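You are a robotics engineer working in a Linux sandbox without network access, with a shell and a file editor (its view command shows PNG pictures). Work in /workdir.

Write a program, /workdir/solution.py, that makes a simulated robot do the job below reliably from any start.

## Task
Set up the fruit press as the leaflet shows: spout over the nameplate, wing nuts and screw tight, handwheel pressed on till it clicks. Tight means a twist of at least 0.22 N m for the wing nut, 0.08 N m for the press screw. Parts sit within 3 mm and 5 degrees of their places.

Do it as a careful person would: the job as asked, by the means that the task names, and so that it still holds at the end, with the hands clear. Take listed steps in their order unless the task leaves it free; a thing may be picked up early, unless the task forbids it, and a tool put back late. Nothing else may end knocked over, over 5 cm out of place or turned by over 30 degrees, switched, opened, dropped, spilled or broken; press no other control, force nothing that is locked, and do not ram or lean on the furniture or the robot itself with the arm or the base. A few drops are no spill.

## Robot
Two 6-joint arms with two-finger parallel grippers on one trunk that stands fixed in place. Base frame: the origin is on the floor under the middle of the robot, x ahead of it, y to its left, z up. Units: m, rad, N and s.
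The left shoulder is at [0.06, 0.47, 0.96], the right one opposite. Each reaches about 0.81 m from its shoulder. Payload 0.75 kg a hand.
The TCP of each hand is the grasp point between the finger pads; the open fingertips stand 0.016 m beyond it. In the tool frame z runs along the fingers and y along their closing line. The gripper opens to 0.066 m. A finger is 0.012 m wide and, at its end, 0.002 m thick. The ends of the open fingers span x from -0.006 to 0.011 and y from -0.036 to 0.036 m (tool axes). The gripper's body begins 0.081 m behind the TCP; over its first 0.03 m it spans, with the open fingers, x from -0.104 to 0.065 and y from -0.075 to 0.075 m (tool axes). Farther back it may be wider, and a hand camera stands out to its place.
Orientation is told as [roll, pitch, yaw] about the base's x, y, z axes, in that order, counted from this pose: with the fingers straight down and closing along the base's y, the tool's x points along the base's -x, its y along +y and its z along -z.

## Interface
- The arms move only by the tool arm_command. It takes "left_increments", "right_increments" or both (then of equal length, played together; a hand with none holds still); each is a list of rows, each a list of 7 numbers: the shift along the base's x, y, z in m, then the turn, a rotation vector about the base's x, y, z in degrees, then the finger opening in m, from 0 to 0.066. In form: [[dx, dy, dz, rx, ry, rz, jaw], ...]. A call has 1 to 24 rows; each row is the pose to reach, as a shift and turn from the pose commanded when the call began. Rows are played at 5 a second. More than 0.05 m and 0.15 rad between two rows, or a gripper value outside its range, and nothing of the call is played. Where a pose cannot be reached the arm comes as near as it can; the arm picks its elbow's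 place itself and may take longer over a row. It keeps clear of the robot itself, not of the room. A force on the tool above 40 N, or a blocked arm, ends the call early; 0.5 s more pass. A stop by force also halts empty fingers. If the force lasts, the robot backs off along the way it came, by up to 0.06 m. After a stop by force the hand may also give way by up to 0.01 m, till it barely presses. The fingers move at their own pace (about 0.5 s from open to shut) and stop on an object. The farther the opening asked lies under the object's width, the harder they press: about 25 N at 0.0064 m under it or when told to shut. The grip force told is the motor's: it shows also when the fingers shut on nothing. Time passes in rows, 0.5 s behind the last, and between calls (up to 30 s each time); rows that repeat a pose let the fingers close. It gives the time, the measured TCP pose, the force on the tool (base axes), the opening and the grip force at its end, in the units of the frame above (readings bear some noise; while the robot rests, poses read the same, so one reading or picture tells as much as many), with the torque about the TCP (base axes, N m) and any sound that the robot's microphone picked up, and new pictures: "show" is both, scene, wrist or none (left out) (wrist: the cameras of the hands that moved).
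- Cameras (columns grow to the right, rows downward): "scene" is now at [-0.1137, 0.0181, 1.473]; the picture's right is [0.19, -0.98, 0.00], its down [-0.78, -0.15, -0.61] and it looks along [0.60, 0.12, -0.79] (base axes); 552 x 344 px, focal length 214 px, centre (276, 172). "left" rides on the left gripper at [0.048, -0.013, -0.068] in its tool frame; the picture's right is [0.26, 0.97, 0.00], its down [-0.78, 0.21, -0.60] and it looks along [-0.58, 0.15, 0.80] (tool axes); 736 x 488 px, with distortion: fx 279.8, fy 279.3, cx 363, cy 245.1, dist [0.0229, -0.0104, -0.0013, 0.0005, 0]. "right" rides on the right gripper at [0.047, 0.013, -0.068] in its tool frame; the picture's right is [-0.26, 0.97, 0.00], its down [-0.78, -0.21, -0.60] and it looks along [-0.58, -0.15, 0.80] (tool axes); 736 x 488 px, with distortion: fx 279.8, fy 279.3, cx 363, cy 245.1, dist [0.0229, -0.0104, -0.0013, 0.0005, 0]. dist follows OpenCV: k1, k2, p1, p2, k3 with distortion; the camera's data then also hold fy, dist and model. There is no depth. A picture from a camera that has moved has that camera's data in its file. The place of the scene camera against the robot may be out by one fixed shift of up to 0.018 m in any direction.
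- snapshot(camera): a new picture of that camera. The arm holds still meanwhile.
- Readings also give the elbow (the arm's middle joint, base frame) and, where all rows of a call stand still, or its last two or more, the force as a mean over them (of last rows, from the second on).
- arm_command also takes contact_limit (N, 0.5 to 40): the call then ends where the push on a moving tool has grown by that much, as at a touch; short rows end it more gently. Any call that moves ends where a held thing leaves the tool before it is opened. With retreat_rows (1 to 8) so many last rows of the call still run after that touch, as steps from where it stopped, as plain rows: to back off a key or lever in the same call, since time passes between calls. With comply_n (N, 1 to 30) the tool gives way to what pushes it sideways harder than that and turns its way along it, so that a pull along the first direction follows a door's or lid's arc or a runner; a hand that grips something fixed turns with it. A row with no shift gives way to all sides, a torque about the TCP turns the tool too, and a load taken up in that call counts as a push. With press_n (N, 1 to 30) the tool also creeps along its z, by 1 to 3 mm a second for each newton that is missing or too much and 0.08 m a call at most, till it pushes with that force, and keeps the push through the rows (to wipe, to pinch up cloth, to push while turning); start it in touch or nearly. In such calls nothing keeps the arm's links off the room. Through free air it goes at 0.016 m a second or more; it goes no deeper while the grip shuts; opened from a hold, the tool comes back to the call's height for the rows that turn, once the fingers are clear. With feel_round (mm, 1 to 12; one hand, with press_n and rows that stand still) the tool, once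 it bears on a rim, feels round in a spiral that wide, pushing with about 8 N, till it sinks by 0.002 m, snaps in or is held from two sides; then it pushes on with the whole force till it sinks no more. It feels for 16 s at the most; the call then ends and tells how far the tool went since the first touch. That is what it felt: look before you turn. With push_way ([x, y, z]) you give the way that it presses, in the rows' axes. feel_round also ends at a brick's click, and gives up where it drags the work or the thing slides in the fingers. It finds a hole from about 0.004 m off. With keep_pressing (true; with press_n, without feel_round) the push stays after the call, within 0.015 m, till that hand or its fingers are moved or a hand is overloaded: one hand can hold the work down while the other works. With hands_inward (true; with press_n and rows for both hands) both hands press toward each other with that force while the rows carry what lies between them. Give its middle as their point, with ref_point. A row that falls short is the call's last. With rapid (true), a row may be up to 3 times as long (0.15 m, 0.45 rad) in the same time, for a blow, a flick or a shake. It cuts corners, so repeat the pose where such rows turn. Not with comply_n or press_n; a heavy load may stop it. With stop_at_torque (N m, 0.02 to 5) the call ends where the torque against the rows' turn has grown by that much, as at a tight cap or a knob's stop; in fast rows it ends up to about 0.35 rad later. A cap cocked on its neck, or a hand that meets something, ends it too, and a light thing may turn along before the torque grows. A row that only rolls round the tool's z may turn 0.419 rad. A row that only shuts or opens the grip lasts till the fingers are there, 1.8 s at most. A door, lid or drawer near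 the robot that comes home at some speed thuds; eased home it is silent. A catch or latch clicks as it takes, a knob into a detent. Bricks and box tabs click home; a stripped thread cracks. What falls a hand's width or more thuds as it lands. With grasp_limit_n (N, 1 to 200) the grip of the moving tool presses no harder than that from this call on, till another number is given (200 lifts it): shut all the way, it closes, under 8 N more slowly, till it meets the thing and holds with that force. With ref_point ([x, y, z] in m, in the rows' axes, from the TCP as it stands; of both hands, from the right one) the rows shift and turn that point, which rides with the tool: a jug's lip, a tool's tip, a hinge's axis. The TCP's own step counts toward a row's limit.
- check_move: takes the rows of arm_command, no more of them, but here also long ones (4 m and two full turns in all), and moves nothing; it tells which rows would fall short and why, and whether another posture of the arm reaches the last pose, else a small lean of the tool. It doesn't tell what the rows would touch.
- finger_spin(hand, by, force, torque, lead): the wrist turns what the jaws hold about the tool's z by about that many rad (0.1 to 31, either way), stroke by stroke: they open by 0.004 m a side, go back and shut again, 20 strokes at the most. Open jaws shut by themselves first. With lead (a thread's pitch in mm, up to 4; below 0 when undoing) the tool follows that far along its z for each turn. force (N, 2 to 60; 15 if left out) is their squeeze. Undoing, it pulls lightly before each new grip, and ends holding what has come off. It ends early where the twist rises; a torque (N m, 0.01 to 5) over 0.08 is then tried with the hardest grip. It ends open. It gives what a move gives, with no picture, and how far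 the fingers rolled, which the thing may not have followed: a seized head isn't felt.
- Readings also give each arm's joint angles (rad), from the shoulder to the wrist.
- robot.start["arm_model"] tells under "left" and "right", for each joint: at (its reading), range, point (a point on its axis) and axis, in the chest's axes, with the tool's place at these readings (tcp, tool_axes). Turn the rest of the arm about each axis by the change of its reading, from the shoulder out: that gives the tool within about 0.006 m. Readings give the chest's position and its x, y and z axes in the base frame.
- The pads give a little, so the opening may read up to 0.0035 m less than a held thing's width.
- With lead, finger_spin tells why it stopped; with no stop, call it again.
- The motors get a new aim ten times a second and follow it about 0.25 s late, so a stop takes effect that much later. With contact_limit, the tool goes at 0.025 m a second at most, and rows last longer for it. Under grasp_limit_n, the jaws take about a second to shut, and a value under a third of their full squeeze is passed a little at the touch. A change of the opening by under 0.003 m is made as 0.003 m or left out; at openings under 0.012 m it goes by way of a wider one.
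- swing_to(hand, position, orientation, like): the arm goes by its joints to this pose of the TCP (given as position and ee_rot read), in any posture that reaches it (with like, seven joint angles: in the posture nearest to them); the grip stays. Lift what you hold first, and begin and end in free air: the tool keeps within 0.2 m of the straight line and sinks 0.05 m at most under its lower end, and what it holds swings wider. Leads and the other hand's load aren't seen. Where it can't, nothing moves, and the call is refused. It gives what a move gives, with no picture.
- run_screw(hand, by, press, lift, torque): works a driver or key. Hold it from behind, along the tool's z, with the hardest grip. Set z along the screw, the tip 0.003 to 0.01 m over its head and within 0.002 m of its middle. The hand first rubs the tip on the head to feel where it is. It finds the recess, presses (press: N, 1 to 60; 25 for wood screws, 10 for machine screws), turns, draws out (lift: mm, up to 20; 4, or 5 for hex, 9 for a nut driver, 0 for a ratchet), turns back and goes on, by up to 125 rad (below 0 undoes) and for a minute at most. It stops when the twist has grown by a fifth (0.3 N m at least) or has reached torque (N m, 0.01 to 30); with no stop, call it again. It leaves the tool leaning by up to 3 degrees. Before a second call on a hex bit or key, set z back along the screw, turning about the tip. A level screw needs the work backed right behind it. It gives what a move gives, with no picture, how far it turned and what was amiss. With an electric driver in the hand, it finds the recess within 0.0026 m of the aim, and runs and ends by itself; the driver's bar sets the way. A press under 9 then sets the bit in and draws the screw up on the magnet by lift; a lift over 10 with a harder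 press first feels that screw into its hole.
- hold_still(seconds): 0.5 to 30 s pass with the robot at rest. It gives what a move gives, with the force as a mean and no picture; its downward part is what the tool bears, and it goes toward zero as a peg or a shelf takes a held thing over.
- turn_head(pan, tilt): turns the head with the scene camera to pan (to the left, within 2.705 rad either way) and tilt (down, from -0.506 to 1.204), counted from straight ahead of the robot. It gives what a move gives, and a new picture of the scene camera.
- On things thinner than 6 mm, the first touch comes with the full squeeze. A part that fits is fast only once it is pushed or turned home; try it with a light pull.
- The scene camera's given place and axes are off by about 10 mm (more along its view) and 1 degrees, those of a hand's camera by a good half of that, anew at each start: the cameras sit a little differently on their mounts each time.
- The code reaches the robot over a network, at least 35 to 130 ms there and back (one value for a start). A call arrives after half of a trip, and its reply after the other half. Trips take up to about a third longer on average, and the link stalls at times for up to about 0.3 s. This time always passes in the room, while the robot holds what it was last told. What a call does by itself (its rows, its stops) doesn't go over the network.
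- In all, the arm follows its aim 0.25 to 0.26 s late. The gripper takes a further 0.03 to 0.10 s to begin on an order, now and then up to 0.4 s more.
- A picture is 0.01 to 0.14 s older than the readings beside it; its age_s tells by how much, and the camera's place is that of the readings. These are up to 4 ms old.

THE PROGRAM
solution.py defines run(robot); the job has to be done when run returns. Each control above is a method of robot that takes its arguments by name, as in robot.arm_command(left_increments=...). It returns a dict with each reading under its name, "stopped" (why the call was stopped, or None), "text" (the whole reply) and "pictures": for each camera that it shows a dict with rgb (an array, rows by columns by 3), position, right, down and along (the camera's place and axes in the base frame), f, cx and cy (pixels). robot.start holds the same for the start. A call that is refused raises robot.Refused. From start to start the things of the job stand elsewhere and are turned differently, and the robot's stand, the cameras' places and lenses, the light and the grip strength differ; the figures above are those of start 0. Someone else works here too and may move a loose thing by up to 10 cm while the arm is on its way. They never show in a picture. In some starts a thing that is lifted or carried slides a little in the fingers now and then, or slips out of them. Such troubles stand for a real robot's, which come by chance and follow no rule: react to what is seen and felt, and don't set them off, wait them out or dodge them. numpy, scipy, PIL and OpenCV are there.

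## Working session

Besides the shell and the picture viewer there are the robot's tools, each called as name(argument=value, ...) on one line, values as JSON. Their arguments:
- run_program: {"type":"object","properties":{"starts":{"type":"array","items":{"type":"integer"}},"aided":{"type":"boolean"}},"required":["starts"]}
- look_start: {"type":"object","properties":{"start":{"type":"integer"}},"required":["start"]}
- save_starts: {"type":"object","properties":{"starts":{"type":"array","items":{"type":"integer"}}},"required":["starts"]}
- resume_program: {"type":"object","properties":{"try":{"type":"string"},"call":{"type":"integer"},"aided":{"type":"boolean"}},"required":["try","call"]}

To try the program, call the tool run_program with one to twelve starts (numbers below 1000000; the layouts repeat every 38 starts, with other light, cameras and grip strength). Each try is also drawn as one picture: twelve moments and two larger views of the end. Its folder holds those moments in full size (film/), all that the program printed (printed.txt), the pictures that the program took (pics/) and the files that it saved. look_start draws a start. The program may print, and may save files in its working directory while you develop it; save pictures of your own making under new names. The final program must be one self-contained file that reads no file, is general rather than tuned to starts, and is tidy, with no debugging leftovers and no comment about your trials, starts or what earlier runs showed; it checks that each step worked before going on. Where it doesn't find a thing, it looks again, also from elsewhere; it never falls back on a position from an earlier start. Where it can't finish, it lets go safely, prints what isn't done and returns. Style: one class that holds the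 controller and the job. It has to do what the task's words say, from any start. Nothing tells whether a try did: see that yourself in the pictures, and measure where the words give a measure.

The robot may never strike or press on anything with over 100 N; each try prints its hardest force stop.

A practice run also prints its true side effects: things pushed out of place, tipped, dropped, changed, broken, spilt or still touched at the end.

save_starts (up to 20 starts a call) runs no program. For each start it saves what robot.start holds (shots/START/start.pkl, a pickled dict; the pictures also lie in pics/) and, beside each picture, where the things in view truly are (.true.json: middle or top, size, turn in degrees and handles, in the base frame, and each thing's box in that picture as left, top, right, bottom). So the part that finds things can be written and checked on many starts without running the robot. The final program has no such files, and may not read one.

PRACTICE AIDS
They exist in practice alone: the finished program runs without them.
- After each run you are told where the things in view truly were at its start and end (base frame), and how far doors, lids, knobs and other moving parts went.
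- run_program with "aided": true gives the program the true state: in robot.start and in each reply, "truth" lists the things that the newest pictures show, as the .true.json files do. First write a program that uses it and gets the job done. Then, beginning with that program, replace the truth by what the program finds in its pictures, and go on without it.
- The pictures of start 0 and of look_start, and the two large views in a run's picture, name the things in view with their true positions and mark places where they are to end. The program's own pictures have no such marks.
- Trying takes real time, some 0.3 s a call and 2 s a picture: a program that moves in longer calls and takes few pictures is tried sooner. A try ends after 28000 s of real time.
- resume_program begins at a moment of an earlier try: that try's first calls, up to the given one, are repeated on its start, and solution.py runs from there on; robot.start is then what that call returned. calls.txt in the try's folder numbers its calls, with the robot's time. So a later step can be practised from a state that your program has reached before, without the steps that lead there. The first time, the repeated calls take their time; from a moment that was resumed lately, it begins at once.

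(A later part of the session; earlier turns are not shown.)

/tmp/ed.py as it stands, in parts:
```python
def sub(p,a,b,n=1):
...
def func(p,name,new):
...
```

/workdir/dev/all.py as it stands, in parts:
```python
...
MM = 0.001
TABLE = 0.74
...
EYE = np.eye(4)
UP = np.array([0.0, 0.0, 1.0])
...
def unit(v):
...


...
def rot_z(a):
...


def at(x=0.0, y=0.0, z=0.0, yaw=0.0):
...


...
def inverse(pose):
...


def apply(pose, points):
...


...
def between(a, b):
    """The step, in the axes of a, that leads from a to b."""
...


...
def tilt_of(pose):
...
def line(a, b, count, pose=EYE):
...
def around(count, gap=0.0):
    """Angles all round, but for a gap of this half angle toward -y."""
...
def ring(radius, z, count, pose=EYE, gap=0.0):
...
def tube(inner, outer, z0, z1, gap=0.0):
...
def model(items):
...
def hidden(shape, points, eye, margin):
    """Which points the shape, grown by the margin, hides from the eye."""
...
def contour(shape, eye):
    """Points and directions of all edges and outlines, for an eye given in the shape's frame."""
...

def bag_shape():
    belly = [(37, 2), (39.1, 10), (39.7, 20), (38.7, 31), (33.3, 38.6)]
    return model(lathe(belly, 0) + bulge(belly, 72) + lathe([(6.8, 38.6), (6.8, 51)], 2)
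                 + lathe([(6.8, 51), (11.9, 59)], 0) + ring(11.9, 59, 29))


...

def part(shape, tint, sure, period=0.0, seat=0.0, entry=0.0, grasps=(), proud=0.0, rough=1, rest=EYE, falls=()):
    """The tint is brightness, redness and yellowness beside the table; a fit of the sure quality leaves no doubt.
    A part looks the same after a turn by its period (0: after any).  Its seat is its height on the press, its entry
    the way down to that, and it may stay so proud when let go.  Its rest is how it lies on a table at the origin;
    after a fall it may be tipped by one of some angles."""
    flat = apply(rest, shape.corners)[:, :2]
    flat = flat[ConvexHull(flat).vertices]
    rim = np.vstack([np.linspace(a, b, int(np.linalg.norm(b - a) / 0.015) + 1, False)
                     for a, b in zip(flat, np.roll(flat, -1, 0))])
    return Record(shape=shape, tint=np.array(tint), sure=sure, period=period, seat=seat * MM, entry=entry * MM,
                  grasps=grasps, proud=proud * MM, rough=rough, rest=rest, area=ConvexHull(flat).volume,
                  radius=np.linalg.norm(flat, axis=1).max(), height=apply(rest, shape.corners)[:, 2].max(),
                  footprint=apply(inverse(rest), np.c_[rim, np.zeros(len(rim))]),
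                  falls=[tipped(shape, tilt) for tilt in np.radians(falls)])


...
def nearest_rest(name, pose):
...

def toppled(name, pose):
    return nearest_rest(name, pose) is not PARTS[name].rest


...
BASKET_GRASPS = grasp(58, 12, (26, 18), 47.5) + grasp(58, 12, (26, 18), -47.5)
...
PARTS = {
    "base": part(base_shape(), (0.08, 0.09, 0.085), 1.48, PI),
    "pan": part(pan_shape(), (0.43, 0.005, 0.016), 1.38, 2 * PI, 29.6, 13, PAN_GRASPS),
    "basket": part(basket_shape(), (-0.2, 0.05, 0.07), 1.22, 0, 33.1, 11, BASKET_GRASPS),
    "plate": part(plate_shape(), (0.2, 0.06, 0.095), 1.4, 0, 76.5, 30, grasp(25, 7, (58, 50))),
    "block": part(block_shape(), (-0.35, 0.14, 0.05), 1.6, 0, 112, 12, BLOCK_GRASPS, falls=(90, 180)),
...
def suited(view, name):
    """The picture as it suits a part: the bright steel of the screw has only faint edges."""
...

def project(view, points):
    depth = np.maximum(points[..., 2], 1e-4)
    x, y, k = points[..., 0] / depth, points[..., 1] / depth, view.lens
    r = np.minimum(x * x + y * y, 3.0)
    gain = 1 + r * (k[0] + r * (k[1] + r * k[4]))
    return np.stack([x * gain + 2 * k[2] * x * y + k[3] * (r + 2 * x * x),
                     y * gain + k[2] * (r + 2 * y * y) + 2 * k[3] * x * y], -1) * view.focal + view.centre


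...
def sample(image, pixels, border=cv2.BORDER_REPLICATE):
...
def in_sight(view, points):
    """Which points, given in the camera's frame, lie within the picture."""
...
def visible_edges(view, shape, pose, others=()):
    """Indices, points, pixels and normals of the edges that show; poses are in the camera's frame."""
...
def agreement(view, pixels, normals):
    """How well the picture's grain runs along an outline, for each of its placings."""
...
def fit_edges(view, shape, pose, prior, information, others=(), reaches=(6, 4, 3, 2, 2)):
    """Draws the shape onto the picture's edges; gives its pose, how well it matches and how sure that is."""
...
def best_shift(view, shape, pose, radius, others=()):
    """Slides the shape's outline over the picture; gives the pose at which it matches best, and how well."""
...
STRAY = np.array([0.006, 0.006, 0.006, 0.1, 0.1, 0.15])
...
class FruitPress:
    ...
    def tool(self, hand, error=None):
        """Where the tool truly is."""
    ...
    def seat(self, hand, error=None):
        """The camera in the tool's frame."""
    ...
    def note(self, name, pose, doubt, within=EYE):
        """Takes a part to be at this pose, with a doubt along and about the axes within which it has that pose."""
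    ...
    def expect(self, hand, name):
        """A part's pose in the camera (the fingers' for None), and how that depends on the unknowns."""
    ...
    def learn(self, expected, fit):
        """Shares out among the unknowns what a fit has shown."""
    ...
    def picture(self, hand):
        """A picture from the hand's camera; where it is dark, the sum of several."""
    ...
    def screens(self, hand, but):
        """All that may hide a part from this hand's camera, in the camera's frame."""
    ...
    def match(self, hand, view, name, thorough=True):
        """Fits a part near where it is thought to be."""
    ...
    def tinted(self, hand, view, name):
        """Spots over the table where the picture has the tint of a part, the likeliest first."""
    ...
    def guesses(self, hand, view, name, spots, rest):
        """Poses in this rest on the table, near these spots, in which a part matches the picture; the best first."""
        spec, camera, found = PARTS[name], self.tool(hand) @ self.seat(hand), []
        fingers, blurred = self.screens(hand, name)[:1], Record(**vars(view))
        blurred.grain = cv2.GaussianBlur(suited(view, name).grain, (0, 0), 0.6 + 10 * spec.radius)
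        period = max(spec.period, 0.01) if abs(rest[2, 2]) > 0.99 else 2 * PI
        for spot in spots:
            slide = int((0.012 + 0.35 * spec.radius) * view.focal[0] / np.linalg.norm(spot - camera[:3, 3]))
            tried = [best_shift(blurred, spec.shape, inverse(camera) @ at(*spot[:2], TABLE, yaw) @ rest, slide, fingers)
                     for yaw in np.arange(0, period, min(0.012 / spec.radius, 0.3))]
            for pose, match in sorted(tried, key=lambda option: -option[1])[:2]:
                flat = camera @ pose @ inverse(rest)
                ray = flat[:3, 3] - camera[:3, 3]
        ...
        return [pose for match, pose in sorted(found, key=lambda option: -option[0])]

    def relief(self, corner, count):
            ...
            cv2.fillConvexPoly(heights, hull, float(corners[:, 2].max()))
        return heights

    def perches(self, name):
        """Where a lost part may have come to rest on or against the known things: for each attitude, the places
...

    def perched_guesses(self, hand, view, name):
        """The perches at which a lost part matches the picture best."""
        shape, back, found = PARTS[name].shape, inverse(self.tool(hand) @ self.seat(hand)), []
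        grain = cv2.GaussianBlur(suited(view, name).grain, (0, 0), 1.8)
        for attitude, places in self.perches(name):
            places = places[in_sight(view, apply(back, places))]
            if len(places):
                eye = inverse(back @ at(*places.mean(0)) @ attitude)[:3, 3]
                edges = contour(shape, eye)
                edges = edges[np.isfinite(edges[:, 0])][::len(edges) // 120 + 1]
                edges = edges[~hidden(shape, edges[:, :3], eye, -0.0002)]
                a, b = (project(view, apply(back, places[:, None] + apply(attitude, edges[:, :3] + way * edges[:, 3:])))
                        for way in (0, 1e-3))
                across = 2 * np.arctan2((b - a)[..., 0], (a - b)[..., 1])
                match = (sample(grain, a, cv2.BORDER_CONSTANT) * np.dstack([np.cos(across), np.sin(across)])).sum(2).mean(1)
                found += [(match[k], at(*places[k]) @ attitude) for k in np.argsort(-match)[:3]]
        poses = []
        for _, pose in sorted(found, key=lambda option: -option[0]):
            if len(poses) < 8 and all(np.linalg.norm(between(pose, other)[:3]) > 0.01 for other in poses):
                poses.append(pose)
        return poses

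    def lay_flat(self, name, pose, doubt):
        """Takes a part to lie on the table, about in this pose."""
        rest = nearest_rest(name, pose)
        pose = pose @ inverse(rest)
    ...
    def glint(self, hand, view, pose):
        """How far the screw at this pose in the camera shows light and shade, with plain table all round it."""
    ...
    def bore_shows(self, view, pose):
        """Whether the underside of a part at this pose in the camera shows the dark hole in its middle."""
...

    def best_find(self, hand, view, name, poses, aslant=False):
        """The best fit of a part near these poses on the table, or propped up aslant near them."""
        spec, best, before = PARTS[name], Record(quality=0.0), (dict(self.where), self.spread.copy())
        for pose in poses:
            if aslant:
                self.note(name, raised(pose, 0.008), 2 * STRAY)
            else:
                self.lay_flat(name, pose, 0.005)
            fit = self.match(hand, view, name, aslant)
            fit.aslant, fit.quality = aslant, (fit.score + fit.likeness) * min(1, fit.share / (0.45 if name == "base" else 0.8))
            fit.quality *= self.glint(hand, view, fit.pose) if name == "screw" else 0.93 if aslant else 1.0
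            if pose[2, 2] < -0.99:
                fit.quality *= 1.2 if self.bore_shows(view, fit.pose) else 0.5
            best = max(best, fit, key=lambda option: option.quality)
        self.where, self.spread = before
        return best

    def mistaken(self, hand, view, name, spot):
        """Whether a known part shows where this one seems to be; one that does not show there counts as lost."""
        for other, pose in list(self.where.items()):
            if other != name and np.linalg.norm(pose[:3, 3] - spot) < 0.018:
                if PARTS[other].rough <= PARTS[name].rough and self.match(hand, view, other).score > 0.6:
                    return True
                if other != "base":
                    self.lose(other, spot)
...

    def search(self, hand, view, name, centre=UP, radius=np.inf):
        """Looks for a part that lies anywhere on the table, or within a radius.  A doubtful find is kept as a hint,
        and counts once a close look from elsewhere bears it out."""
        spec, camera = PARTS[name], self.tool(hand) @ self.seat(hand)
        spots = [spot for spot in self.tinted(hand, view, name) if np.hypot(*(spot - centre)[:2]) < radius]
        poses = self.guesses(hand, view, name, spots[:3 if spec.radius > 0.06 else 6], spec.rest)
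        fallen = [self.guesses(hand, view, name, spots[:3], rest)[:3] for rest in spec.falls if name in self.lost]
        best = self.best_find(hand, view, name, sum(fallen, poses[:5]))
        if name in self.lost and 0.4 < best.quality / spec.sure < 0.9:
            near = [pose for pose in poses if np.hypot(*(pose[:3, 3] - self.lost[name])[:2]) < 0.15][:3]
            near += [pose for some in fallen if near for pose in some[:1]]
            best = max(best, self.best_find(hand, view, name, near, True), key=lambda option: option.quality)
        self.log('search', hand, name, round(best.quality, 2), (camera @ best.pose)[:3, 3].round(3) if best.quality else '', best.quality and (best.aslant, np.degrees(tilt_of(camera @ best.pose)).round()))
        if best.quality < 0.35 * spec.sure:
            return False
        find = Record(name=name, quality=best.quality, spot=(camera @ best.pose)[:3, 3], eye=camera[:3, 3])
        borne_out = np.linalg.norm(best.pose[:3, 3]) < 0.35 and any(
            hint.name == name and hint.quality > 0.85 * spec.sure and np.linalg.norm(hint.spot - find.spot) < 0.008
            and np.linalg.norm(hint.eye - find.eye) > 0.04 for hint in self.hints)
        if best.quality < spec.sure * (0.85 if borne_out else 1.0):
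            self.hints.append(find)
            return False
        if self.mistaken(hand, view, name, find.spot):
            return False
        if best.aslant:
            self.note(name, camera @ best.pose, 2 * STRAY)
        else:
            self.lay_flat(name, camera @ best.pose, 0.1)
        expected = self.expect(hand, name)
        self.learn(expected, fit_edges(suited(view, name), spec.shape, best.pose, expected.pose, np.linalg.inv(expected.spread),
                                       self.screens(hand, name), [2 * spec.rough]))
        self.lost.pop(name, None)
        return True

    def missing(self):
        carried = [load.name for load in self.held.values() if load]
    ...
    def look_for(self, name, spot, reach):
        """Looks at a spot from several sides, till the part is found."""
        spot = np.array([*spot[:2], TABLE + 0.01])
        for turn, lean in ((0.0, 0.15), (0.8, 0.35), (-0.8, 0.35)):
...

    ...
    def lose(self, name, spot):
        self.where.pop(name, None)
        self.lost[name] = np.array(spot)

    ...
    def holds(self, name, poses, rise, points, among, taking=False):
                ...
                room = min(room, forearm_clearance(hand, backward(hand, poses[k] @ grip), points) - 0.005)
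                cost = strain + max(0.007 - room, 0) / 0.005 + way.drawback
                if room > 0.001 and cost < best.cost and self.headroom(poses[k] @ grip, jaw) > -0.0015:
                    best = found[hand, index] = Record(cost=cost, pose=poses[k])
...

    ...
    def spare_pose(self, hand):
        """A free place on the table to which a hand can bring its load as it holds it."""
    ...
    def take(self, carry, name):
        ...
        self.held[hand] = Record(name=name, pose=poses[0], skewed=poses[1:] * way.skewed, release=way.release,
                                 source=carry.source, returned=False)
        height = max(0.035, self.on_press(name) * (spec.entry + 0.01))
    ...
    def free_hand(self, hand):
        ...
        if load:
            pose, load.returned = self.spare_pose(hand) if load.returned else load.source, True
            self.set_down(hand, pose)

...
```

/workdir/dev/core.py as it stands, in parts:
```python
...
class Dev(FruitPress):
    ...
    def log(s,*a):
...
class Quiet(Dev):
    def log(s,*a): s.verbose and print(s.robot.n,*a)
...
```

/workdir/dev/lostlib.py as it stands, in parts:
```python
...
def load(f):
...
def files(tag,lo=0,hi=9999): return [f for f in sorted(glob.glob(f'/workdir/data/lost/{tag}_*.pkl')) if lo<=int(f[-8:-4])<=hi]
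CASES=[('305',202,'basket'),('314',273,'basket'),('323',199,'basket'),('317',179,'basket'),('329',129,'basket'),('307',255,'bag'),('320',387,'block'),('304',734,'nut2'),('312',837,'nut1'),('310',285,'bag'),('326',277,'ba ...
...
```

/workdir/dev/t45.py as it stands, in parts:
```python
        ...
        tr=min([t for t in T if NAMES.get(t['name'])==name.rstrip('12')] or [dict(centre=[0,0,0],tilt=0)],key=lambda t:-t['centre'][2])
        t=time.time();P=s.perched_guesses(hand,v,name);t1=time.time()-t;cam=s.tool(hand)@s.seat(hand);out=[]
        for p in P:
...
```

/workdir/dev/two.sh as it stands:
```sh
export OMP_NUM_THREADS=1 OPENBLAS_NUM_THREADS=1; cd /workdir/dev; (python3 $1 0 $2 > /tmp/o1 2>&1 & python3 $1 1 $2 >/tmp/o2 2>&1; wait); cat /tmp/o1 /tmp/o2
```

View /workdir/dev/v.png

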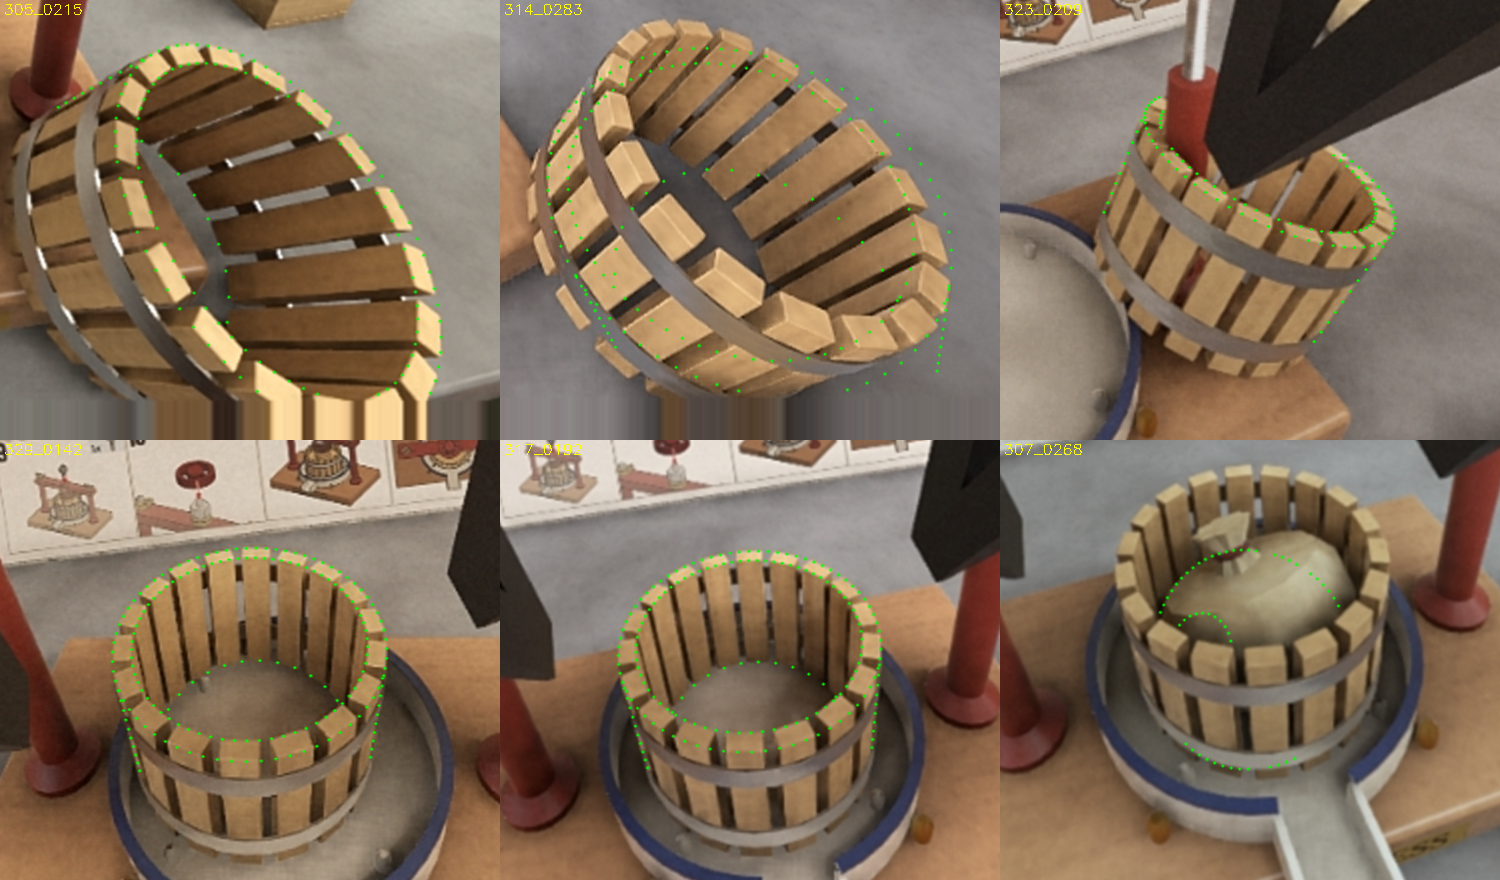

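```bash
cd /workdir/dev; cat > t47.py <<'EOF'
from lostlib import *
for f,name in (('305_0215','basket'),('323_0209','basket'),('329_0142','basket'),('317_0192','basket')):
    s,hand,v,T=load(f'/workdir/data/lost/{f}.pkl');tr=[t for t in T if NAMES.get(t['name'])==name][0];spec=PARTS[name]
    best=min(((np.linalg.norm(p-tr['centre'],axis=1).min()+.05*abs(tilt_of(a)-np.radians(tr['tilt'])),k,a,p) for k,(a,p) in enumerate(s.perches(name))))
    pose=at(*best[3][np.linalg.norm(best[3]-tr['centre'],axis=1).argmin()])@best[2]
    s.note(name,pose,STRAY);fit=s.match(hand,v,name);out=[]
    for z in range(2,68,1):
        sh=model(tube(44,50.8,0,69.2)+ring(51.8,z,200));_,_,px,nm=visible_edges(v,sh,fit.pose,s.screens(hand,name))
        out.append(agreement(v,px[None],nm)[0])
    print(f,' '.join(f'{z}:{a:.1f}' for z,a in zip(range(2,68),out) if a>.45))
EOF
python3 t47.py
```

```text
305_0215 8:0.5 9:0.6 10:0.7 11:0.7 12:0.6 18:0.6 19:0.6 20:0.5 21:0.5 22:0.6 23:0.6 48:0.5 49:0.7 50:0.8 51:0.7 52:0.6 58:0.6 59:0.7 60:0.6 61:0.6 62:0.6 63:0.5
323_0209 11:0.5 12:0.5 19:0.6 20:0.6 21:0.6 22:0.5 50:0.6 51:0.7 52:0.6 58:0.6 59:0.7 60:0.7 61:0.6
329_0142 2:0.6 3:0.6 4:0.5 5:0.5 7:0.5 8:0.7 9:0.8 10:0.8 11:0.8 12:0.8 13:0.7 14:0.5 16:0.5 17:0.7 18:0.8 19:0.8 20:0.9 21:0.8 22:0.8 23:0.7 24:0.6 25:0.5 49:0.5 50:0.6 51:0.6 52:0.6 53:0.5 58:0.6 59:0.6 60:0.7 61:0.6 62:0.6 63:0.5
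317_0192 2:0.6 3:0.6 4:0.5 5:0.5 7:0.5 8:0.6 9:0.8 10:0.8 11:0.8 12:0.8 13:0.7 14:0.6 17:0.6 18:0.7 19:0.8 20:0.8 21:0.8 22:0.8 23:0.7 24:0.6 25:0.5 49:0.5 50:0.6 51:0.7 52:0.7 53:0.6 54:0.5 57:0.5 58:0.6 59:0.7 60:0.7 61:0.6 62:0.6 63:0.5
```

```bash
cd /workdir/dev; python3 - <<'EOF'
from ed import *
sub('b_parts','''def bag_shape():''','''def basket_pattern():
    """How the picture's grain runs on the basket: along the hoops, and between them along the slats."""
    items = tube(44, 50.8, 0, 69.2) + ring(47.3, 69.3, 20) + [item for z in (12, 17, 52, 57) for item in ring(51.8, z, 25)]
    for angle in around(24):
        items += line((43.9, 0, -5), (43.9, 0, 75), 3, rot_z(angle)) + line((50.9, 0, 20), (50.9, 0, 50), 2, rot_z(angle))
    return model(items)


def bag_shape():''')
sub('b_parts','rough=1, rest=EYE, falls=()):','rough=1, rest=EYE, falls=(), pattern=None):')
sub('b_parts','''after a fall it may be tipped by one of some angles."""''','''after a fall it may be tipped by one of some angles.  A pattern may show better than the shape in a blurred picture."""''')
sub('b_parts','footprint=apply(inverse(rest), np.c_[rim, np.zeros(len(rim))]),','footprint=apply(inverse(rest), np.c_[rim, np.zeros(len(rim))]), pattern=pattern or shape,')
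sub('b_parts','33.1, 11, BASKET_GRASPS),','33.1, 11, BASKET_GRASPS, pattern=basket_pattern()),')
sub('e_find','''        return heights

''','''        return cv2.erode(heights, np.ones((2, 2)))

''')
func('e_find','perched_guesses','''
    def perched_guesses(self, hand, view, name):
        """The perches, seen from above, at which a lost part matches the picture best."""
        spec, camera, found, poses = PARTS[name], self.tool(hand) @ self.seat(hand), [], []
        grain = cv2.GaussianBlur(suited(view, name).grain, (0, 0), 1.2 + 15 * spec.radius)
        for attitude, places in self.perches(name):
            toward = camera[:3, 3] - places
            facing = toward @ (attitude @ inverse(spec.rest))[:3, 2] > 0.3 * np.linalg.norm(toward, axis=1)
            places = places[facing & in_sight(view, apply(inverse(camera), places))]
            sectors = (np.arctan2(*(camera[:2, 3] - places[:, :2]).T) // 0.6).astype(int)
            for some in (places[sectors == sector] for sector in set(sectors)):
                eye = apply(inverse(at(*some.mean(0)) @ attitude), camera[:3, 3])
                edges = contour(spec.pattern, eye)
                edges = edges[np.isfinite(edges[:, 0])][::len(edges) // 250 + 1]
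                edges = edges[~hidden(spec.pattern, edges[:, :3], eye, -0.0002)]
                a, b = (project(view, apply(inverse(camera), some[:, None] + apply(attitude, edges[:, :3] + way * edges[:, 3:])))
                        for way in (0, MM))
                across = 2 * np.arctan2((b - a)[..., 0], (a - b)[..., 1])
                match = (sample(grain, a, cv2.BORDER_CONSTANT) * np.dstack([np.cos(across), np.sin(across)])).sum(2).mean(1)
                found.append((match.max(), at(*some[match.argmax()]) @ attitude))
        for _, pose in sorted(found, key=lambda option: -option[0]):
            if len(poses) < 8 and all(np.linalg.norm(between(pose, other)[:3]) > 0.01 for other in poses):
                poses.append(pose)
        return poses
''')
EOF
sh two.sh t45.py | sed 's/\.0,/,/g;s/\.0)/)/g' | cut -c1-190
```

```text
305_0210 basket 27 1.22 0.7 1.4 [(0.93, 1, 122, 117, 10), (1.05, 0.99, 122, 115, 6), (1.12, 1, 114, 112, 0), (0.97, 1, 114, 114, 3), (0.16, 0.81, 248, 244, 35), (0.92, 0.99, 127, 111, 4), (0
305_0212 basket 27 1.22 0.5 1.1 [(1.35, 0.68, 7, 2, 27), (1.38, 0.66, 6, 2, 28), (1.07, 0.92, 85, 83, 1), (0.33, 0.84, 240, 234, 43), (0.26, 0.85, 253, 243, 46), (1.07, 0.92, 81, 84, 1), (0.
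305_0215 basket 27 1.22 0.6 1.2 [(1.35, 0.84, 1, 2, 27), (1.33, 0.85, 8, 2, 27), (0.91, 1, 122, 124, 9), (1.06, 1, 127, 123, 1), (0.92, 0.99, 123, 123, 4), (0.93, 0.99, 126, 124, 4), (1.34, 
323_0205 basket 21 1.22 0.7 1.3 [(1.16, 0.64, 7, 2, 21), (0.84, 1, 114, 108, 14), (0.91, 0.98, 109, 107, 5), (0.78, 0.99, 108, 107, 12), (0.96, 0.99, 104, 105, 1), (0.82, 0.99, 109, 104, 1),
323_0207 basket 21 1.22 0.6 1.2 [(1.22, 0.64, 11, 2, 21), (1.27, 0.81, 250, 259, 20), (0.42, 0.92, 27, 35, 21), (1.19, 0.63, 16, 2, 21), (0.54, 0.84, 23, 14, 14), (0.66, 0.89, 35, 48, 2), (0
323_0209 basket 21 1.22 0.6 1.2 [(0.87, 0.99, 126, 127, 6), (1.28, 0.65, 8, 6, 21), (1.16, 0.72, 13, 8, 21), (0.98, 0.99, 123, 127, 1), (0.81, 0.99, 128, 127, 3), (1.25, 0.68, 6, 3, 21), (0.
329_0137 basket 4 1.22 0.7 1.4 [(1.37, 1, 8, 7, 4), (0.67, 1, 37, 41, 10), (0.61, 1, 38, 44, 10), (0.55, 0.94, 35, 46, 13), (1.35, 1, 10, 7, 4), (1.36, 1, 15, 7, 4), (0.21, 0.53, 170, 165, 2
329_0139 basket 4 1.22 0.5 1.1 [(1.24, 0.73, 13, 6, 4), (1.29, 0.72, 9, 7, 4), (1.28, 0.71, 20, 8, 4), (1.22, 0.72, 13, 7, 4), (1.24, 0.73, 10, 6, 5), (1.2, 0.69, 27, 17, 3), (1.07, 0.65, 32
329_0142 basket 4 1.22 0.6 1.2 [(1.25, 1, 8, 7, 4), (1.23, 1, 9, 7, 4), (0.66, 1, 36, 24, 7), (0.58, 0.98, 41, 46, 17), (0.64, 0.97, 41, 46, 13), (0.54, 0.95, 44, 54, 15), (0.59, 1, 23, 25, 
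320_0395 block 0 1.6 0.8 1.2 [(1.83, 0.77, 9, 8, 1), (0.9, 1, 143, 143, 18), (0.9, 1, 137, 138, 38), (0.86, 0.77, 235, 235, 20), (1.76, 0.78, 11, 8, 2), (0.35, 0.55, 239, 236, 13), (0.71, 0.
320_0397 block 0 1.6 0.7 1.1 [(1.8, 0.87, 6, 7, 0), (1.68, 0.86, 14, 12, 1), (0.73, 0.97, 25, 26, 29), (0.83, 1, 146, 145, 29), (0.71, 0.97, 154, 156, 31), (0.83, 1, 156, 148, 18), (0.81, 1,
320_0399 block 0 1.6 0.6 1.1 [(1.85, 1, 9, 8, 0), (0.8, 0.89, 108, 107, 4), (0.85, 1, 124, 129, 40), (0.93, 0.76, 113, 111, 9), (0.88, 1, 72, 75, 37), (0.58, 0.97, 116, 114, 20), (0.55, 1, 1
312_0845 nut1 0 1.38 10.4 11.0 [(1.55, 0.94, 4, 4, 0), (0.68, 1, 80, 75, 22), (0.67, 0.98, 134, 137, 7), (0.82, 0.54, 138, 137, 38), (0.76, 0.98, 95, 95, 9), (0.69, 0.89, 130, 129, 37), (0.7
312_0847 nut1 0 1.38 6.0 6.5 [(0.7, 1, 142, 139, 20), (0, 0, 157, 157, 6), (0.63, 0.96, 140, 138, 14), (0.55, 1, 185, 184, 40), (0, 0, 165, 165, 19), (0.96, 0.64, 59, 60, 19), (0.84, 0.56, 1
312_0850 nut1 0 1.38 9.4 9.9 [(1.31, 0.97, 11, 5, 1), (0.88, 0.98, 142, 142, 24), (0.79, 0.59, 160, 157, 13), (0, 0, 171, 171, 38), (0.67, 0.6, 155, 158, 31), (0.91, 0.86, 147, 145, 38), (0.
314_0281 basket 19 1.22 0.7 1.4 [(0.97, 0.96, 182, 188, 8), (1.13, 0.96, 4, 1, 19), (1.03, 1, 175, 181, 5), (0.54, 0.99, 6, 3, 11), (1, 1, 185, 183, 10), (0.64, 0.98, 3, 10, 19), (1.09, 0.97
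314_0283 basket 19 1.22 0.7 1.3 [(0.5, 0.93, 3, 4, 20), (0.58, 0.99, 13, 14, 13), (1.16, 0.99, 3, 1, 18), (0.51, 0.99, 10, 2, 7), (0.35, 0.93, 119, 129, 22), (0.74, 0.92, 16, 9, 18), (0.64, 
314_0285 basket 19 1.22 0.6 1.2 [(1.08, 0.71, 7, 4, 19), (0.85, 0.8, 215, 211, 15), (0.66, 0.66, 6, 12, 20), (1.1, 0.73, 18, 1, 18), (1.01, 0.79, 208, 208, 12), (0.89, 0.63, 208, 212, 10), (
317_0187 basket 0 1.22 0.7 1.3 [(0.74, 1, 18, 10, 6), (1.36, 1, 11, 3, 0), (0.78, 1, 24, 21, 7), (1.37, 1, 3, 3, 0), (0.56, 1, 23, 22, 9), (0.6, 1, 39, 34, 19), (0, 0, 169, 169, 25), (0.16, 
317_0189 basket 0 1.22 0.5 1.2 [(1.44, 0.8, 3, 3, 0), (1.38, 0.81, 11, 5, 0), (0.88, 0.83, 36, 34, 2), (1.41, 0.81, 7, 3, 0), (0.93, 0.83, 36, 36, 3), (1.04, 0.77, 25, 19, 20), (1.22, 0.82, 
317_0192 basket 0 1.22 0.6 1.2 [(1.19, 0.99, 3, 4, 0), (1.21, 1, 12, 5, 0), (0.63, 0.99, 39, 42, 13), (1.18, 1, 10, 4, 0), (0.55, 1, 28, 30, 6), (0.59, 1, 28, 30, 10), (1.8, 0.98, 95, 104, 3
307_0263 bag 32 1.52 0.7 1.5 [(1.06, 0.85, 35, 34, 36), (0.91, 1, 68, 73, 12), (1.06, 1, 66, 63, 23), (1.14, 1, 65, 69, 51), (1.13, 0.85, 47, 47, 14), (0.93, 0.72, 13, 15, 42), (0.97, 1, 57,
307_0265 bag 32 1.52 0.5 0.8 [(0, 0, 169, 169, 32), (0, 0, 175, 175, 19), (0, 0, 180, 178, 12), (0.79, 0.87, 172, 177, 33), (0, 0, 171, 171, 37), (0.82, 0.72, 185, 177, 23), (0, 0, 168, 168,
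307_0268 bag 32 1.52 0.6 1.3 [(1.27, 1, 67, 73, 11), (1.13, 0.98, 57, 53, 18), (1.13, 1, 62, 66, 16), (1.13, 0.86, 47, 48, 43), (0.6, 0.5, 138, 135, 50), (1.08, 1, 78, 88, 45), (0.52, 0.7, 8
304_0744 nut2 24 1.38 10.0 10.6 [(0.83, 1, 254, 255, 41), (0.66, 1, 253, 251, 35), (0.69, 1, 257, 258, 33), (0.91, 0.42, 164, 164, 18), (0.81, 1, 253, 255, 39), (0.87, 0.88, 148, 151, 31), (
304_0746 nut2 24 1.38 7.6 8.0 [(0, 0, 221, 221, 38), (0.82, 0.76, 89, 89, 20), (1.02, 0.5, 153, 156, 29), (0, 0, 223, 223, 19), (0, 0, 199, 199, 19), (0.7, 0.94, 136, 136, 33), (1.01, 0.72, 
304_0748 nut2 24 1.38 8.3 8.8 [(0.83, 0.85, 245, 244, 36), (0.84, 1, 258, 256, 38), (0.83, 0.99, 251, 251, 14), (0.85, 0.99, 251, 251, 26), (0.84, 1, 249, 250, 20), (0.8, 1, 254, 253, 20), (
```

```bash
cd /workdir/dev; cat > t48.py <<'EOF'
from lostlib import *
rows=[]
for tag,n,name in CASES[int(sys.argv[1])::2]:
    for f in files(tag,n)[:(22 if name[:3]!='nut' else 12)]:
        s,hand,v,T=load(f)
        if name not in s.lost: continue
        tr=min([t for t in T if NAMES.get(t['name'])==name.rstrip('12')] or [dict(centre=[0,0,0],tilt=0)],key=lambda t:-t['centre'][2])
        P=s.perched_guesses(hand,v,name);cam=s.tool(hand)@s.seat(hand);spec=PARTS[name];b=Record(**vars(v));b.grain=cv2.GaussianBlur(v.grain,(0,0),1.2+15*spec.radius)
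        for p in P:
            s.note(name,p,STRAY);fit=s.match(hand,v,name);q=cam@fit.pose
            if fit.count<12: continue
            _,_,px,nm=visible_edges(v,spec.pattern,fit.pose,s.screens(hand,name));pat=agreement(b,px[None],nm)[0] if len(px) else 0
            eye=inverse(fit.pose)[:3,3]
            rows.append((f[-12:-4],name,1e3*np.linalg.norm(apply(q,[0,0,spec.height/2])-tr['centre']),fit.score+fit.likeness,fit.share,pat,unit(eye)[2],fit.surprise,fit.count,np.linalg.norm(eye)))
pickle.dump(rows,open(f'/tmp/t48_{sys.argv[1]}.pkl','wb'))
EOF
time sh two.sh t48.py; python3 - <<'EOF'
import pickle,numpy as np
R=pickle.load(open('/tmp/t48_0.pkl','rb'))+pickle.load(open('/tmp/t48_1.pkl','rb'))
for name in('basket','block','nut','bag'):
    print('==',name)
    for good in(1,0):
        best={}
        for r in R:
            if r[1].startswith(name) and (r[2]<10 if good else r[2]>20):
                q=r[3]*min(1,r[4]/.7)
                if r[0] not in best or q>best[r[0]][0]: best[r[0]]=(q,)+r[2:]
        L=sorted(best.items(),key=lambda kv:-kv[1][0]);print('true' if good else 'false',len(L))
        for k,v in (L[::max(1,len(L)//14)] if good else L[:12]): print('  ',k,' '.join(f'{x:.2f}' for x in v))
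EOF
```

```text
== basket
true 51
   305_0232 1.56 2.75 1.56 1.00 0.41 0.63 1.02 162.00 0.45
   305_0249 1.41 1.23 1.41 0.90 0.40 0.94 0.76 159.00 0.42
   317_0212 1.39 4.23 1.39 1.00 0.38 0.86 0.35 174.00 0.40
   305_0215 1.37 2.30 1.37 0.85 0.30 0.78 1.71 145.00 0.28
   305_0247 1.36 1.95 1.36 1.00 0.34 0.95 2.56 177.00 0.45
   329_0158 1.30 7.15 1.30 0.76 0.39 0.92 0.50 133.00 0.37
   329_0139 1.29 6.50 1.29 0.72 0.31 0.57 0.58 117.00 0.28
   314_0278 1.25 2.80 1.25 1.00 0.44 0.40 1.19 162.00 0.48
   314_0319 1.24 0.75 1.24 1.00 0.43 0.82 1.07 173.00 0.28
   314_0307 1.23 1.81 1.23 1.00 0.46 0.62 1.50 162.00 0.43
   317_0192 1.21 4.56 1.21 1.00 0.42 0.83 2.06 173.00 0.28
   323_0207 1.17 2.10 1.30 0.63 0.22 0.97 2.10 117.00 0.23
   305_0228 1.14 3.94 1.53 0.52 0.40 0.49 0.58 84.00 0.48
   305_0241 1.10 1.89 1.40 0.55 0.38 0.92 1.23 98.00 0.35
   323_0205 1.05 2.41 1.15 0.64 0.36 0.83 1.77 111.00 0.26
   317_0216 0.73 3.67 1.35 0.38 0.40 0.72 0.35 64.00 0.47
   317_0222 0.25 3.07 1.50 0.12 0.43 0.54 0.18 19.00 0.43
false 99
   317_0192 1.80 103.64 1.80 0.98 0.13 0.21 2.94 158.00 0.33
   305_0219 1.46 209.93 1.59 0.64 0.28 0.15 5.88 104.00 0.47
   323_0207 1.27 258.97 1.27 0.81 0.15 0.18 2.63 132.00 0.41
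   314_0311 1.20 190.18 1.20 0.74 0.24 0.93 0.68 130.00 0.41
   314_0315 1.13 192.36 1.30 0.61 0.21 0.14 3.91 99.00 0.51
   329_0139 1.12 37.70 1.12 0.75 0.14 0.28 5.74 122.00 0.25
   305_0210 1.12 112.47 1.12 1.00 0.21 0.94 2.82 179.00 0.25
   305_0225 1.11 149.86 1.50 0.52 0.32 0.22 5.64 84.00 0.31
   314_0298 1.10 222.51 1.10 0.72 0.48 0.99 2.00 136.00 0.36
   314_0281 1.09 184.70 1.09 0.97 0.24 0.95 2.69 175.00 0.25
   305_0212 1.07 83.33 1.07 0.92 0.18 0.67 1.37 149.00 0.23
   305_0243 1.06 129.53 1.15 0.65 0.28 0.86 1.38 113.00 0.34
== block
true 10
   320_0409 1.89 8.24 1.89 1.00 0.77 0.93 0.80 106.00 0.37
   320_0399 1.85 7.51 1.85 1.00 0.78 0.81 1.21 106.00 0.25
   320_0395 1.83 7.77 1.83 0.77 0.71 0.89 1.11 82.00 0.30
   320_0413 1.83 9.83 1.83 0.81 0.68 0.85 3.28 86.00 0.40
   320_0424 1.81 9.02 1.81 1.00 0.72 0.74 0.24 106.00 0.46
   320_0397 1.80 6.60 1.80 0.87 0.72 0.72 1.21 92.00 0.33
   320_0422 1.80 6.87 1.80 0.75 0.72 0.75 1.24 80.00 0.46
   320_0393 1.48 7.98 1.86 0.56 0.71 0.83 1.05 59.00 0.37
   320_0411 1.43 7.28 1.89 0.53 0.78 0.98 2.85 56.00 0.35
   320_0426 1.11 8.49 1.72 0.45 0.61 0.69 0.42 48.00 0.50
false 17
   320_0415 1.37 107.13 1.37 0.81 0.53 0.21 2.40 79.00 0.42
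   320_0428 1.35 239.15 1.35 0.88 0.55 0.06 4.15 84.00 0.50
   320_0417 1.31 109.50 1.31 0.86 0.54 0.15 4.48 83.00 0.47
   320_0404 1.23 140.21 1.23 0.78 0.44 0.10 4.18 75.00 0.39
   320_0393 1.10 136.73 1.10 1.00 0.48 0.95 1.15 106.00 0.28
   320_0406 1.04 140.18 1.05 0.70 0.32 0.13 4.65 67.00 0.35
   320_0409 1.01 137.68 1.01 1.00 0.45 0.98 1.89 106.00 0.30
   320_0395 0.97 137.63 0.97 1.00 0.40 0.99 2.27 106.00 0.20
   320_0426 0.96 185.35 0.96 0.80 0.30 0.98 0.52 85.00 0.34
   320_0399 0.93 111.35 0.93 0.76 0.37 0.67 1.04 81.00 0.23
   320_0422 0.92 111.94 0.92 0.87 0.40 0.60 0.22 92.00 0.34
   320_0413 0.92 148.70 0.92 0.70 0.45 0.86 0.58 74.00 0.30
== nut
true 5
   312_0845 1.55 3.78 1.55 0.94 0.49 0.70 1.28 85.00 0.19
   312_0868 1.54 3.82 1.54 0.88 0.58 0.80 1.98 86.00 0.25
   312_0843 1.44 4.29 1.44 0.93 0.36 0.63 1.50 88.00 0.28
   312_0850 1.31 5.23 1.31 0.97 0.29 0.56 2.55 93.00 0.18
   304_0755 1.30 7.67 1.30 1.00 0.39 0.66 1.93 98.00 0.32
false 23
   312_0857 1.33 241.17 1.33 1.00 0.44 0.64 2.24 99.00 0.46
   304_0746 1.01 165.97 1.01 0.72 0.32 0.86 1.77 71.00 0.33
   312_0853 1.01 179.92 1.01 1.00 0.42 0.93 2.03 101.00 0.35
   304_0755 1.01 246.87 1.01 0.99 0.30 0.42 0.89 95.00 0.55
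   304_0764 1.00 148.90 1.00 0.93 0.31 0.84 2.17 91.00 0.37
   304_0751 0.95 163.20 0.95 0.80 0.30 0.95 1.33 87.00 0.34
   312_0868 0.94 96.17 0.99 0.67 0.35 0.99 0.47 68.00 0.28
   304_0741 0.93 137.59 0.97 0.68 0.30 0.95 2.35 67.00 0.34
   312_0866 0.92 40.61 0.92 0.79 0.34 0.78 0.48 77.00 0.22
   312_0850 0.91 145.32 0.91 0.86 0.29 1.00 1.37 96.00 0.26
   312_0847 0.87 59.59 0.96 0.64 0.30 0.37 0.63 61.00 0.35
   304_0744 0.87 150.52 0.87 0.88 0.27 0.85 2.33 86.00 0.28
== bag
true 0
false 58
   307_0275 1.41 148.47 1.41 0.87 0.56 0.20 4.85 87.00 0.33
   310_0293 1.36 87.52 1.36 1.00 0.51 0.02 4.51 57.00 0.31
   307_0290 1.32 85.87 1.32 0.99 0.40 0.76 4.87 96.00 0.27
   310_0315 1.29 297.35 1.39 0.65 0.52 0.09 5.45 59.00 0.54
   307_0268 1.27 72.66 1.27 1.00 0.34 0.82 1.05 97.00 0.19
   310_0326 1.26 245.61 1.27 0.69 0.39 0.95 2.10 70.00 0.41
   307_0294 1.24 67.28 1.24 1.00 0.30 0.77 2.10 101.00 0.33
   310_0291 1.24 240.80 1.24 1.00 0.30 0.57 2.78 99.00 0.28
   310_0328 1.22 223.75 1.22 0.93 0.31 0.49 2.18 92.00 0.39
   326_0284 1.22 230.35 1.27 0.67 0.33 0.78 2.71 67.00 0.31
   307_0261 1.20 58.81 1.20 0.99 0.37 0.78 2.12 99.00 0.28
   307_0292 1.20 73.33 1.20 0.77 0.40 0.98 1.98 78.00 0.26
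real	3m22.499s
user	6m28.705s
sys	0m0.548s
```

```bash
cd /workdir/dev; python3 - <<'EOF'
from ed import *
func('e_find','best_find','''
    def best_find(self, hand, view, name, poses, aslant=False):
        """The best fit of a part near these poses on the table, or near these poses on top of something."""
        spec, best, before = PARTS[name], Record(quality=0.0), (dict(self.where), self.spread.copy())
        for pose in poses:
            if aslant:
                self.note(name, pose, STRAY)
            else:
                self.lay_flat(name, pose, 0.005)
            fit = self.match(hand, view, name, aslant)
            shown = 0.45 if name == "base" else 0.7 if aslant else 0.8
            fit.aslant, fit.quality = aslant, (fit.score + fit.likeness) * min(1, fit.share / shown)
            if aslant and fit.count:
                _, _, pixels, normals = visible_edges(view, spec.pattern, fit.pose, self.screens(hand, name)[:1])
                from_above = unit((spec.rest @ inverse(fit.pose))[:3, 3])[2] > 0.4 and len(pixels) > 0
                fit.quality *= from_above and min(1, agreement(blurred(view, name, 1.2), pixels[None], normals)[0] / 0.3)
            elif name == "screw":
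                fit.quality *= self.glint(hand, view, fit.pose)
            if pose[2, 2] < -0.99:
                fit.quality *= 1.2 if self.bore_shows(view, fit.pose) else 0.5
            best = max(best, fit, key=lambda option: option.quality)
        self.where, self.spread = before
        return best
''')
func('e_find','mistaken','''
    def mistaken(self, hand, view, find):
        """Whether a known part shows where this one seems to be; one that does not show there counts as lost."""
        under = ["base"] + self.fitted if find.aslant else []
        for other, pose in list(self.where.items()):
            if other not in under + [find.name] and np.linalg.norm(pose[:3, 3] - find.spot) < 0.018:
                if PARTS[other].rough <= PARTS[find.name].rough and self.match(hand, view, other).score > 0.6:
                    return True
                if other != "base":
                    self.lose(other, find.spot)
        return False
''')
func('e_find','search','''
    def search(self, hand, view, name, centre=UP, radius=np.inf):
        """Looks for a part on the table, or within a radius; for a lost one also on top of other things.  A doubtful
        find is kept as a hint, and counts once a close look from elsewhere bears it out."""
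        spec, camera = PARTS[name], self.tool(hand) @ self.seat(hand)
        hints = [hint for hint in self.hints if hint.name == name and hint.quality > 0.85 * spec.sure]
        spots = [spot for spot in self.tinted(hand, view, name) if np.hypot(*(spot - centre)[:2]) < radius]
        poses = self.guesses(hand, view, name, spots[:3 if spec.radius > 0.06 else 6], spec.rest)
        fallen = [self.guesses(hand, view, name, spots[:3], rest)[:3] for rest in spec.falls if name in self.lost]
        best = self.best_find(hand, view, name, sum(fallen, poses[:5]))
        if name in self.lost and best.quality < 0.9 * spec.sure:
            perched = [hint.pose for hint in hints if hint.aslant][-2:] + self.perched_guesses(hand, view, name)
            best = max(best, self.best_find(hand, view, name, perched, True), key=lambda option: option.quality)
        self.log('search', hand, name, round(best.quality, 2), (camera @ best.pose)[:3, 3].round(3) if best.quality else '', best.quality and (best.aslant, np.degrees(tilt_of(camera @ best.pose)).round()))
        if best.quality < spec.sure * (0.7 if best.quality and best.aslant else 0.35):
            return False
        find = Record(name=name, quality=best.quality, aslant=best.aslant, pose=camera @ best.pose,
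                      spot=(camera @ best.pose)[:3, 3], eye=camera[:3, 3])
        borne_out = np.linalg.norm(best.pose[:3, 3]) < 0.35 and any(
            np.linalg.norm(hint.spot - find.spot) < 0.008 and np.linalg.norm(hint.eye - find.eye) > 0.04 for hint in hints)
        if best.quality < spec.sure * (0.85 if borne_out else np.inf if best.aslant else 1.0):
            self.hints.append(find)
            return False
        if self.mistaken(hand, view, find):
            return False
        if best.aslant:
            self.note(name, find.pose, 2 * STRAY)
        else:
            self.lay_flat(name, find.pose, 0.1)
        expected = self.expect(hand, name)
        self.learn(expected, fit_edges(suited(view, name), spec.shape, best.pose, expected.pose, np.linalg.inv(expected.spread),
                                       self.screens(hand, name), [2 * spec.rough]))
        self.lost.pop(name, None)
        return True
''')
sub('c_cam','''def project(view, points):''','''def blurred(view, name, blur):
    """The picture with its grain blurred, the more so the larger the part that is sought."""
    grain = cv2.GaussianBlur(suited(view, name).grain, (0, 0), blur + 10 * PARTS[name].radius)
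    return Record(**{**vars(view), "grain": grain})


def project(view, points):''')
sub('e_find','''        fingers, blurred = self.screens(hand, name)[:1], Record(**vars(view))
        blurred.grain = cv2.GaussianBlur(suited(view, name).grain, (0, 0), 0.6 + 10 * spec.radius)
''','''        fingers, view = self.screens(hand, name)[:1], blurred(view, name, 0.6)
''')
sub('e_find','best_shift(blurred, spec','best_shift(view, spec')
sub('e_find','grain = cv2.GaussianBlur(suited(view, name).grain, (0, 0), 1.2 + 15 * spec.radius)','grain = blurred(view, name, 1.4).grain')
sub('e_find','blurred(view, name, 1.2)','blurred(view, name, 1.4)')
sub('e_find','[:3, 2] > 0.3 * np.linalg','[:3, 2] > 0.35 * np.linalg')
sub('e_find','spot = np.array([*spot[:2], TABLE + 0.01])','spot = np.array([*spot[:2], max(spot[2], TABLE + 0.01)])')
sub('e_find','self.lost[name] = np.array(spot)','self.lost[name] = np.array([*spot[:2], TABLE])')
sub('f_skill','''                cost = strain + max(0.007 - room, 0) / 0.005 + way.drawback
''','''                cost = strain + max(0.007 - room, 0) / 0.005 + way.drawback + 4 * abs((poses[k] @ grip)[2, 1])
''')
sub('f_skill','source=carry.source, returned=False)','source=carry.source, returnable=level(name, carry.source))')
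sub('g_job','''            pose, load.returned = self.spare_pose(hand) if load.returned else load.source, True
''','''            pose, load.returnable = load.source if load.returnable else self.spare_pose(hand), False
''')
sub('b_parts','''def toppled(name, pose):''','''def level(name, pose):
    return abs(tilt_of(pose) - tilt_of(nearest_rest(name, pose))) < 0.1


def toppled(name, pose):''')
EOF
cat > t49.py <<'EOF'
from lostlib import *
for tag,n,name in CASES[int(sys.argv[1])::2]:
    hints=[];out=[];t=time.time()
    for k,f in enumerate(files(tag,n)[:30]):
        s,hand,v,T=load(f)
        if name not in s.lost: continue
        s.hints=hints;m=len(hints);ok=s.search(hand,v,name);spec=PARTS[name]
        tr=[t for t in T if NAMES.get(t['name'])==name.rstrip('12')]
        p=s.where[name] if ok else hints[-1].pose if len(hints)>m else None
        if p is not None and (ok or hints[-1].quality>.8*spec.sure):
            out.append(f"{k}:{'FOUND' if ok else round(hints[-1].quality/spec.sure,2)}/{min([1e3*np.linalg.norm(apply(p,[0,0,spec.height/2])-t['centre']) for t in tr]+[999]):.0f}mm/{np.degrees(tilt_of(p)):.0f}")
        if ok: break
    print(tag,name,round(time.time()-t),*out,flush=True)
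EOF
time sh two.sh t49.py
```

```text
305 basket 6 2:1.08/2mm/27 3:FOUND/2mm/27
323 basket 6 1:0.86/2mm/21 3:FOUND/3mm/21
329 basket 3 0:1.14/7mm/4 1:FOUND/7mm/4
320 block 3 0:0.92/8mm/1 1:FOUND/8mm/1
312 nut1 20 0:1.04/4mm/2 1:FOUND/4mm/0
326 bag 35 0:0.8/230mm/27 12:0.84/14mm/0 24:0.83/342mm/0 27:0.85/234mm/32
314 basket 3 0:1.03/1mm/18 1:FOUND/2mm/19
317 basket 3 0:1.15/4mm/0 1:FOUND/3mm/0
307 bag 32 3:0.84/73mm/11 13:0.87/86mm/46 15:0.82/67mm/3 25:0.89/71mm/6 28:0.83/358mm/0
304 nut2 93 6:0.94/8mm/18 10:0.81/7mm/22 11:FOUND/6mm/23
310 bag 35 0:0.81/25mm/0 13:0.82/15mm/0 15:0.82/22mm/0 16:0.83/246mm/31 25:0.82/221mm/35
real	2m47.219s
user	3m58.177s
sys	0m0.511s
```

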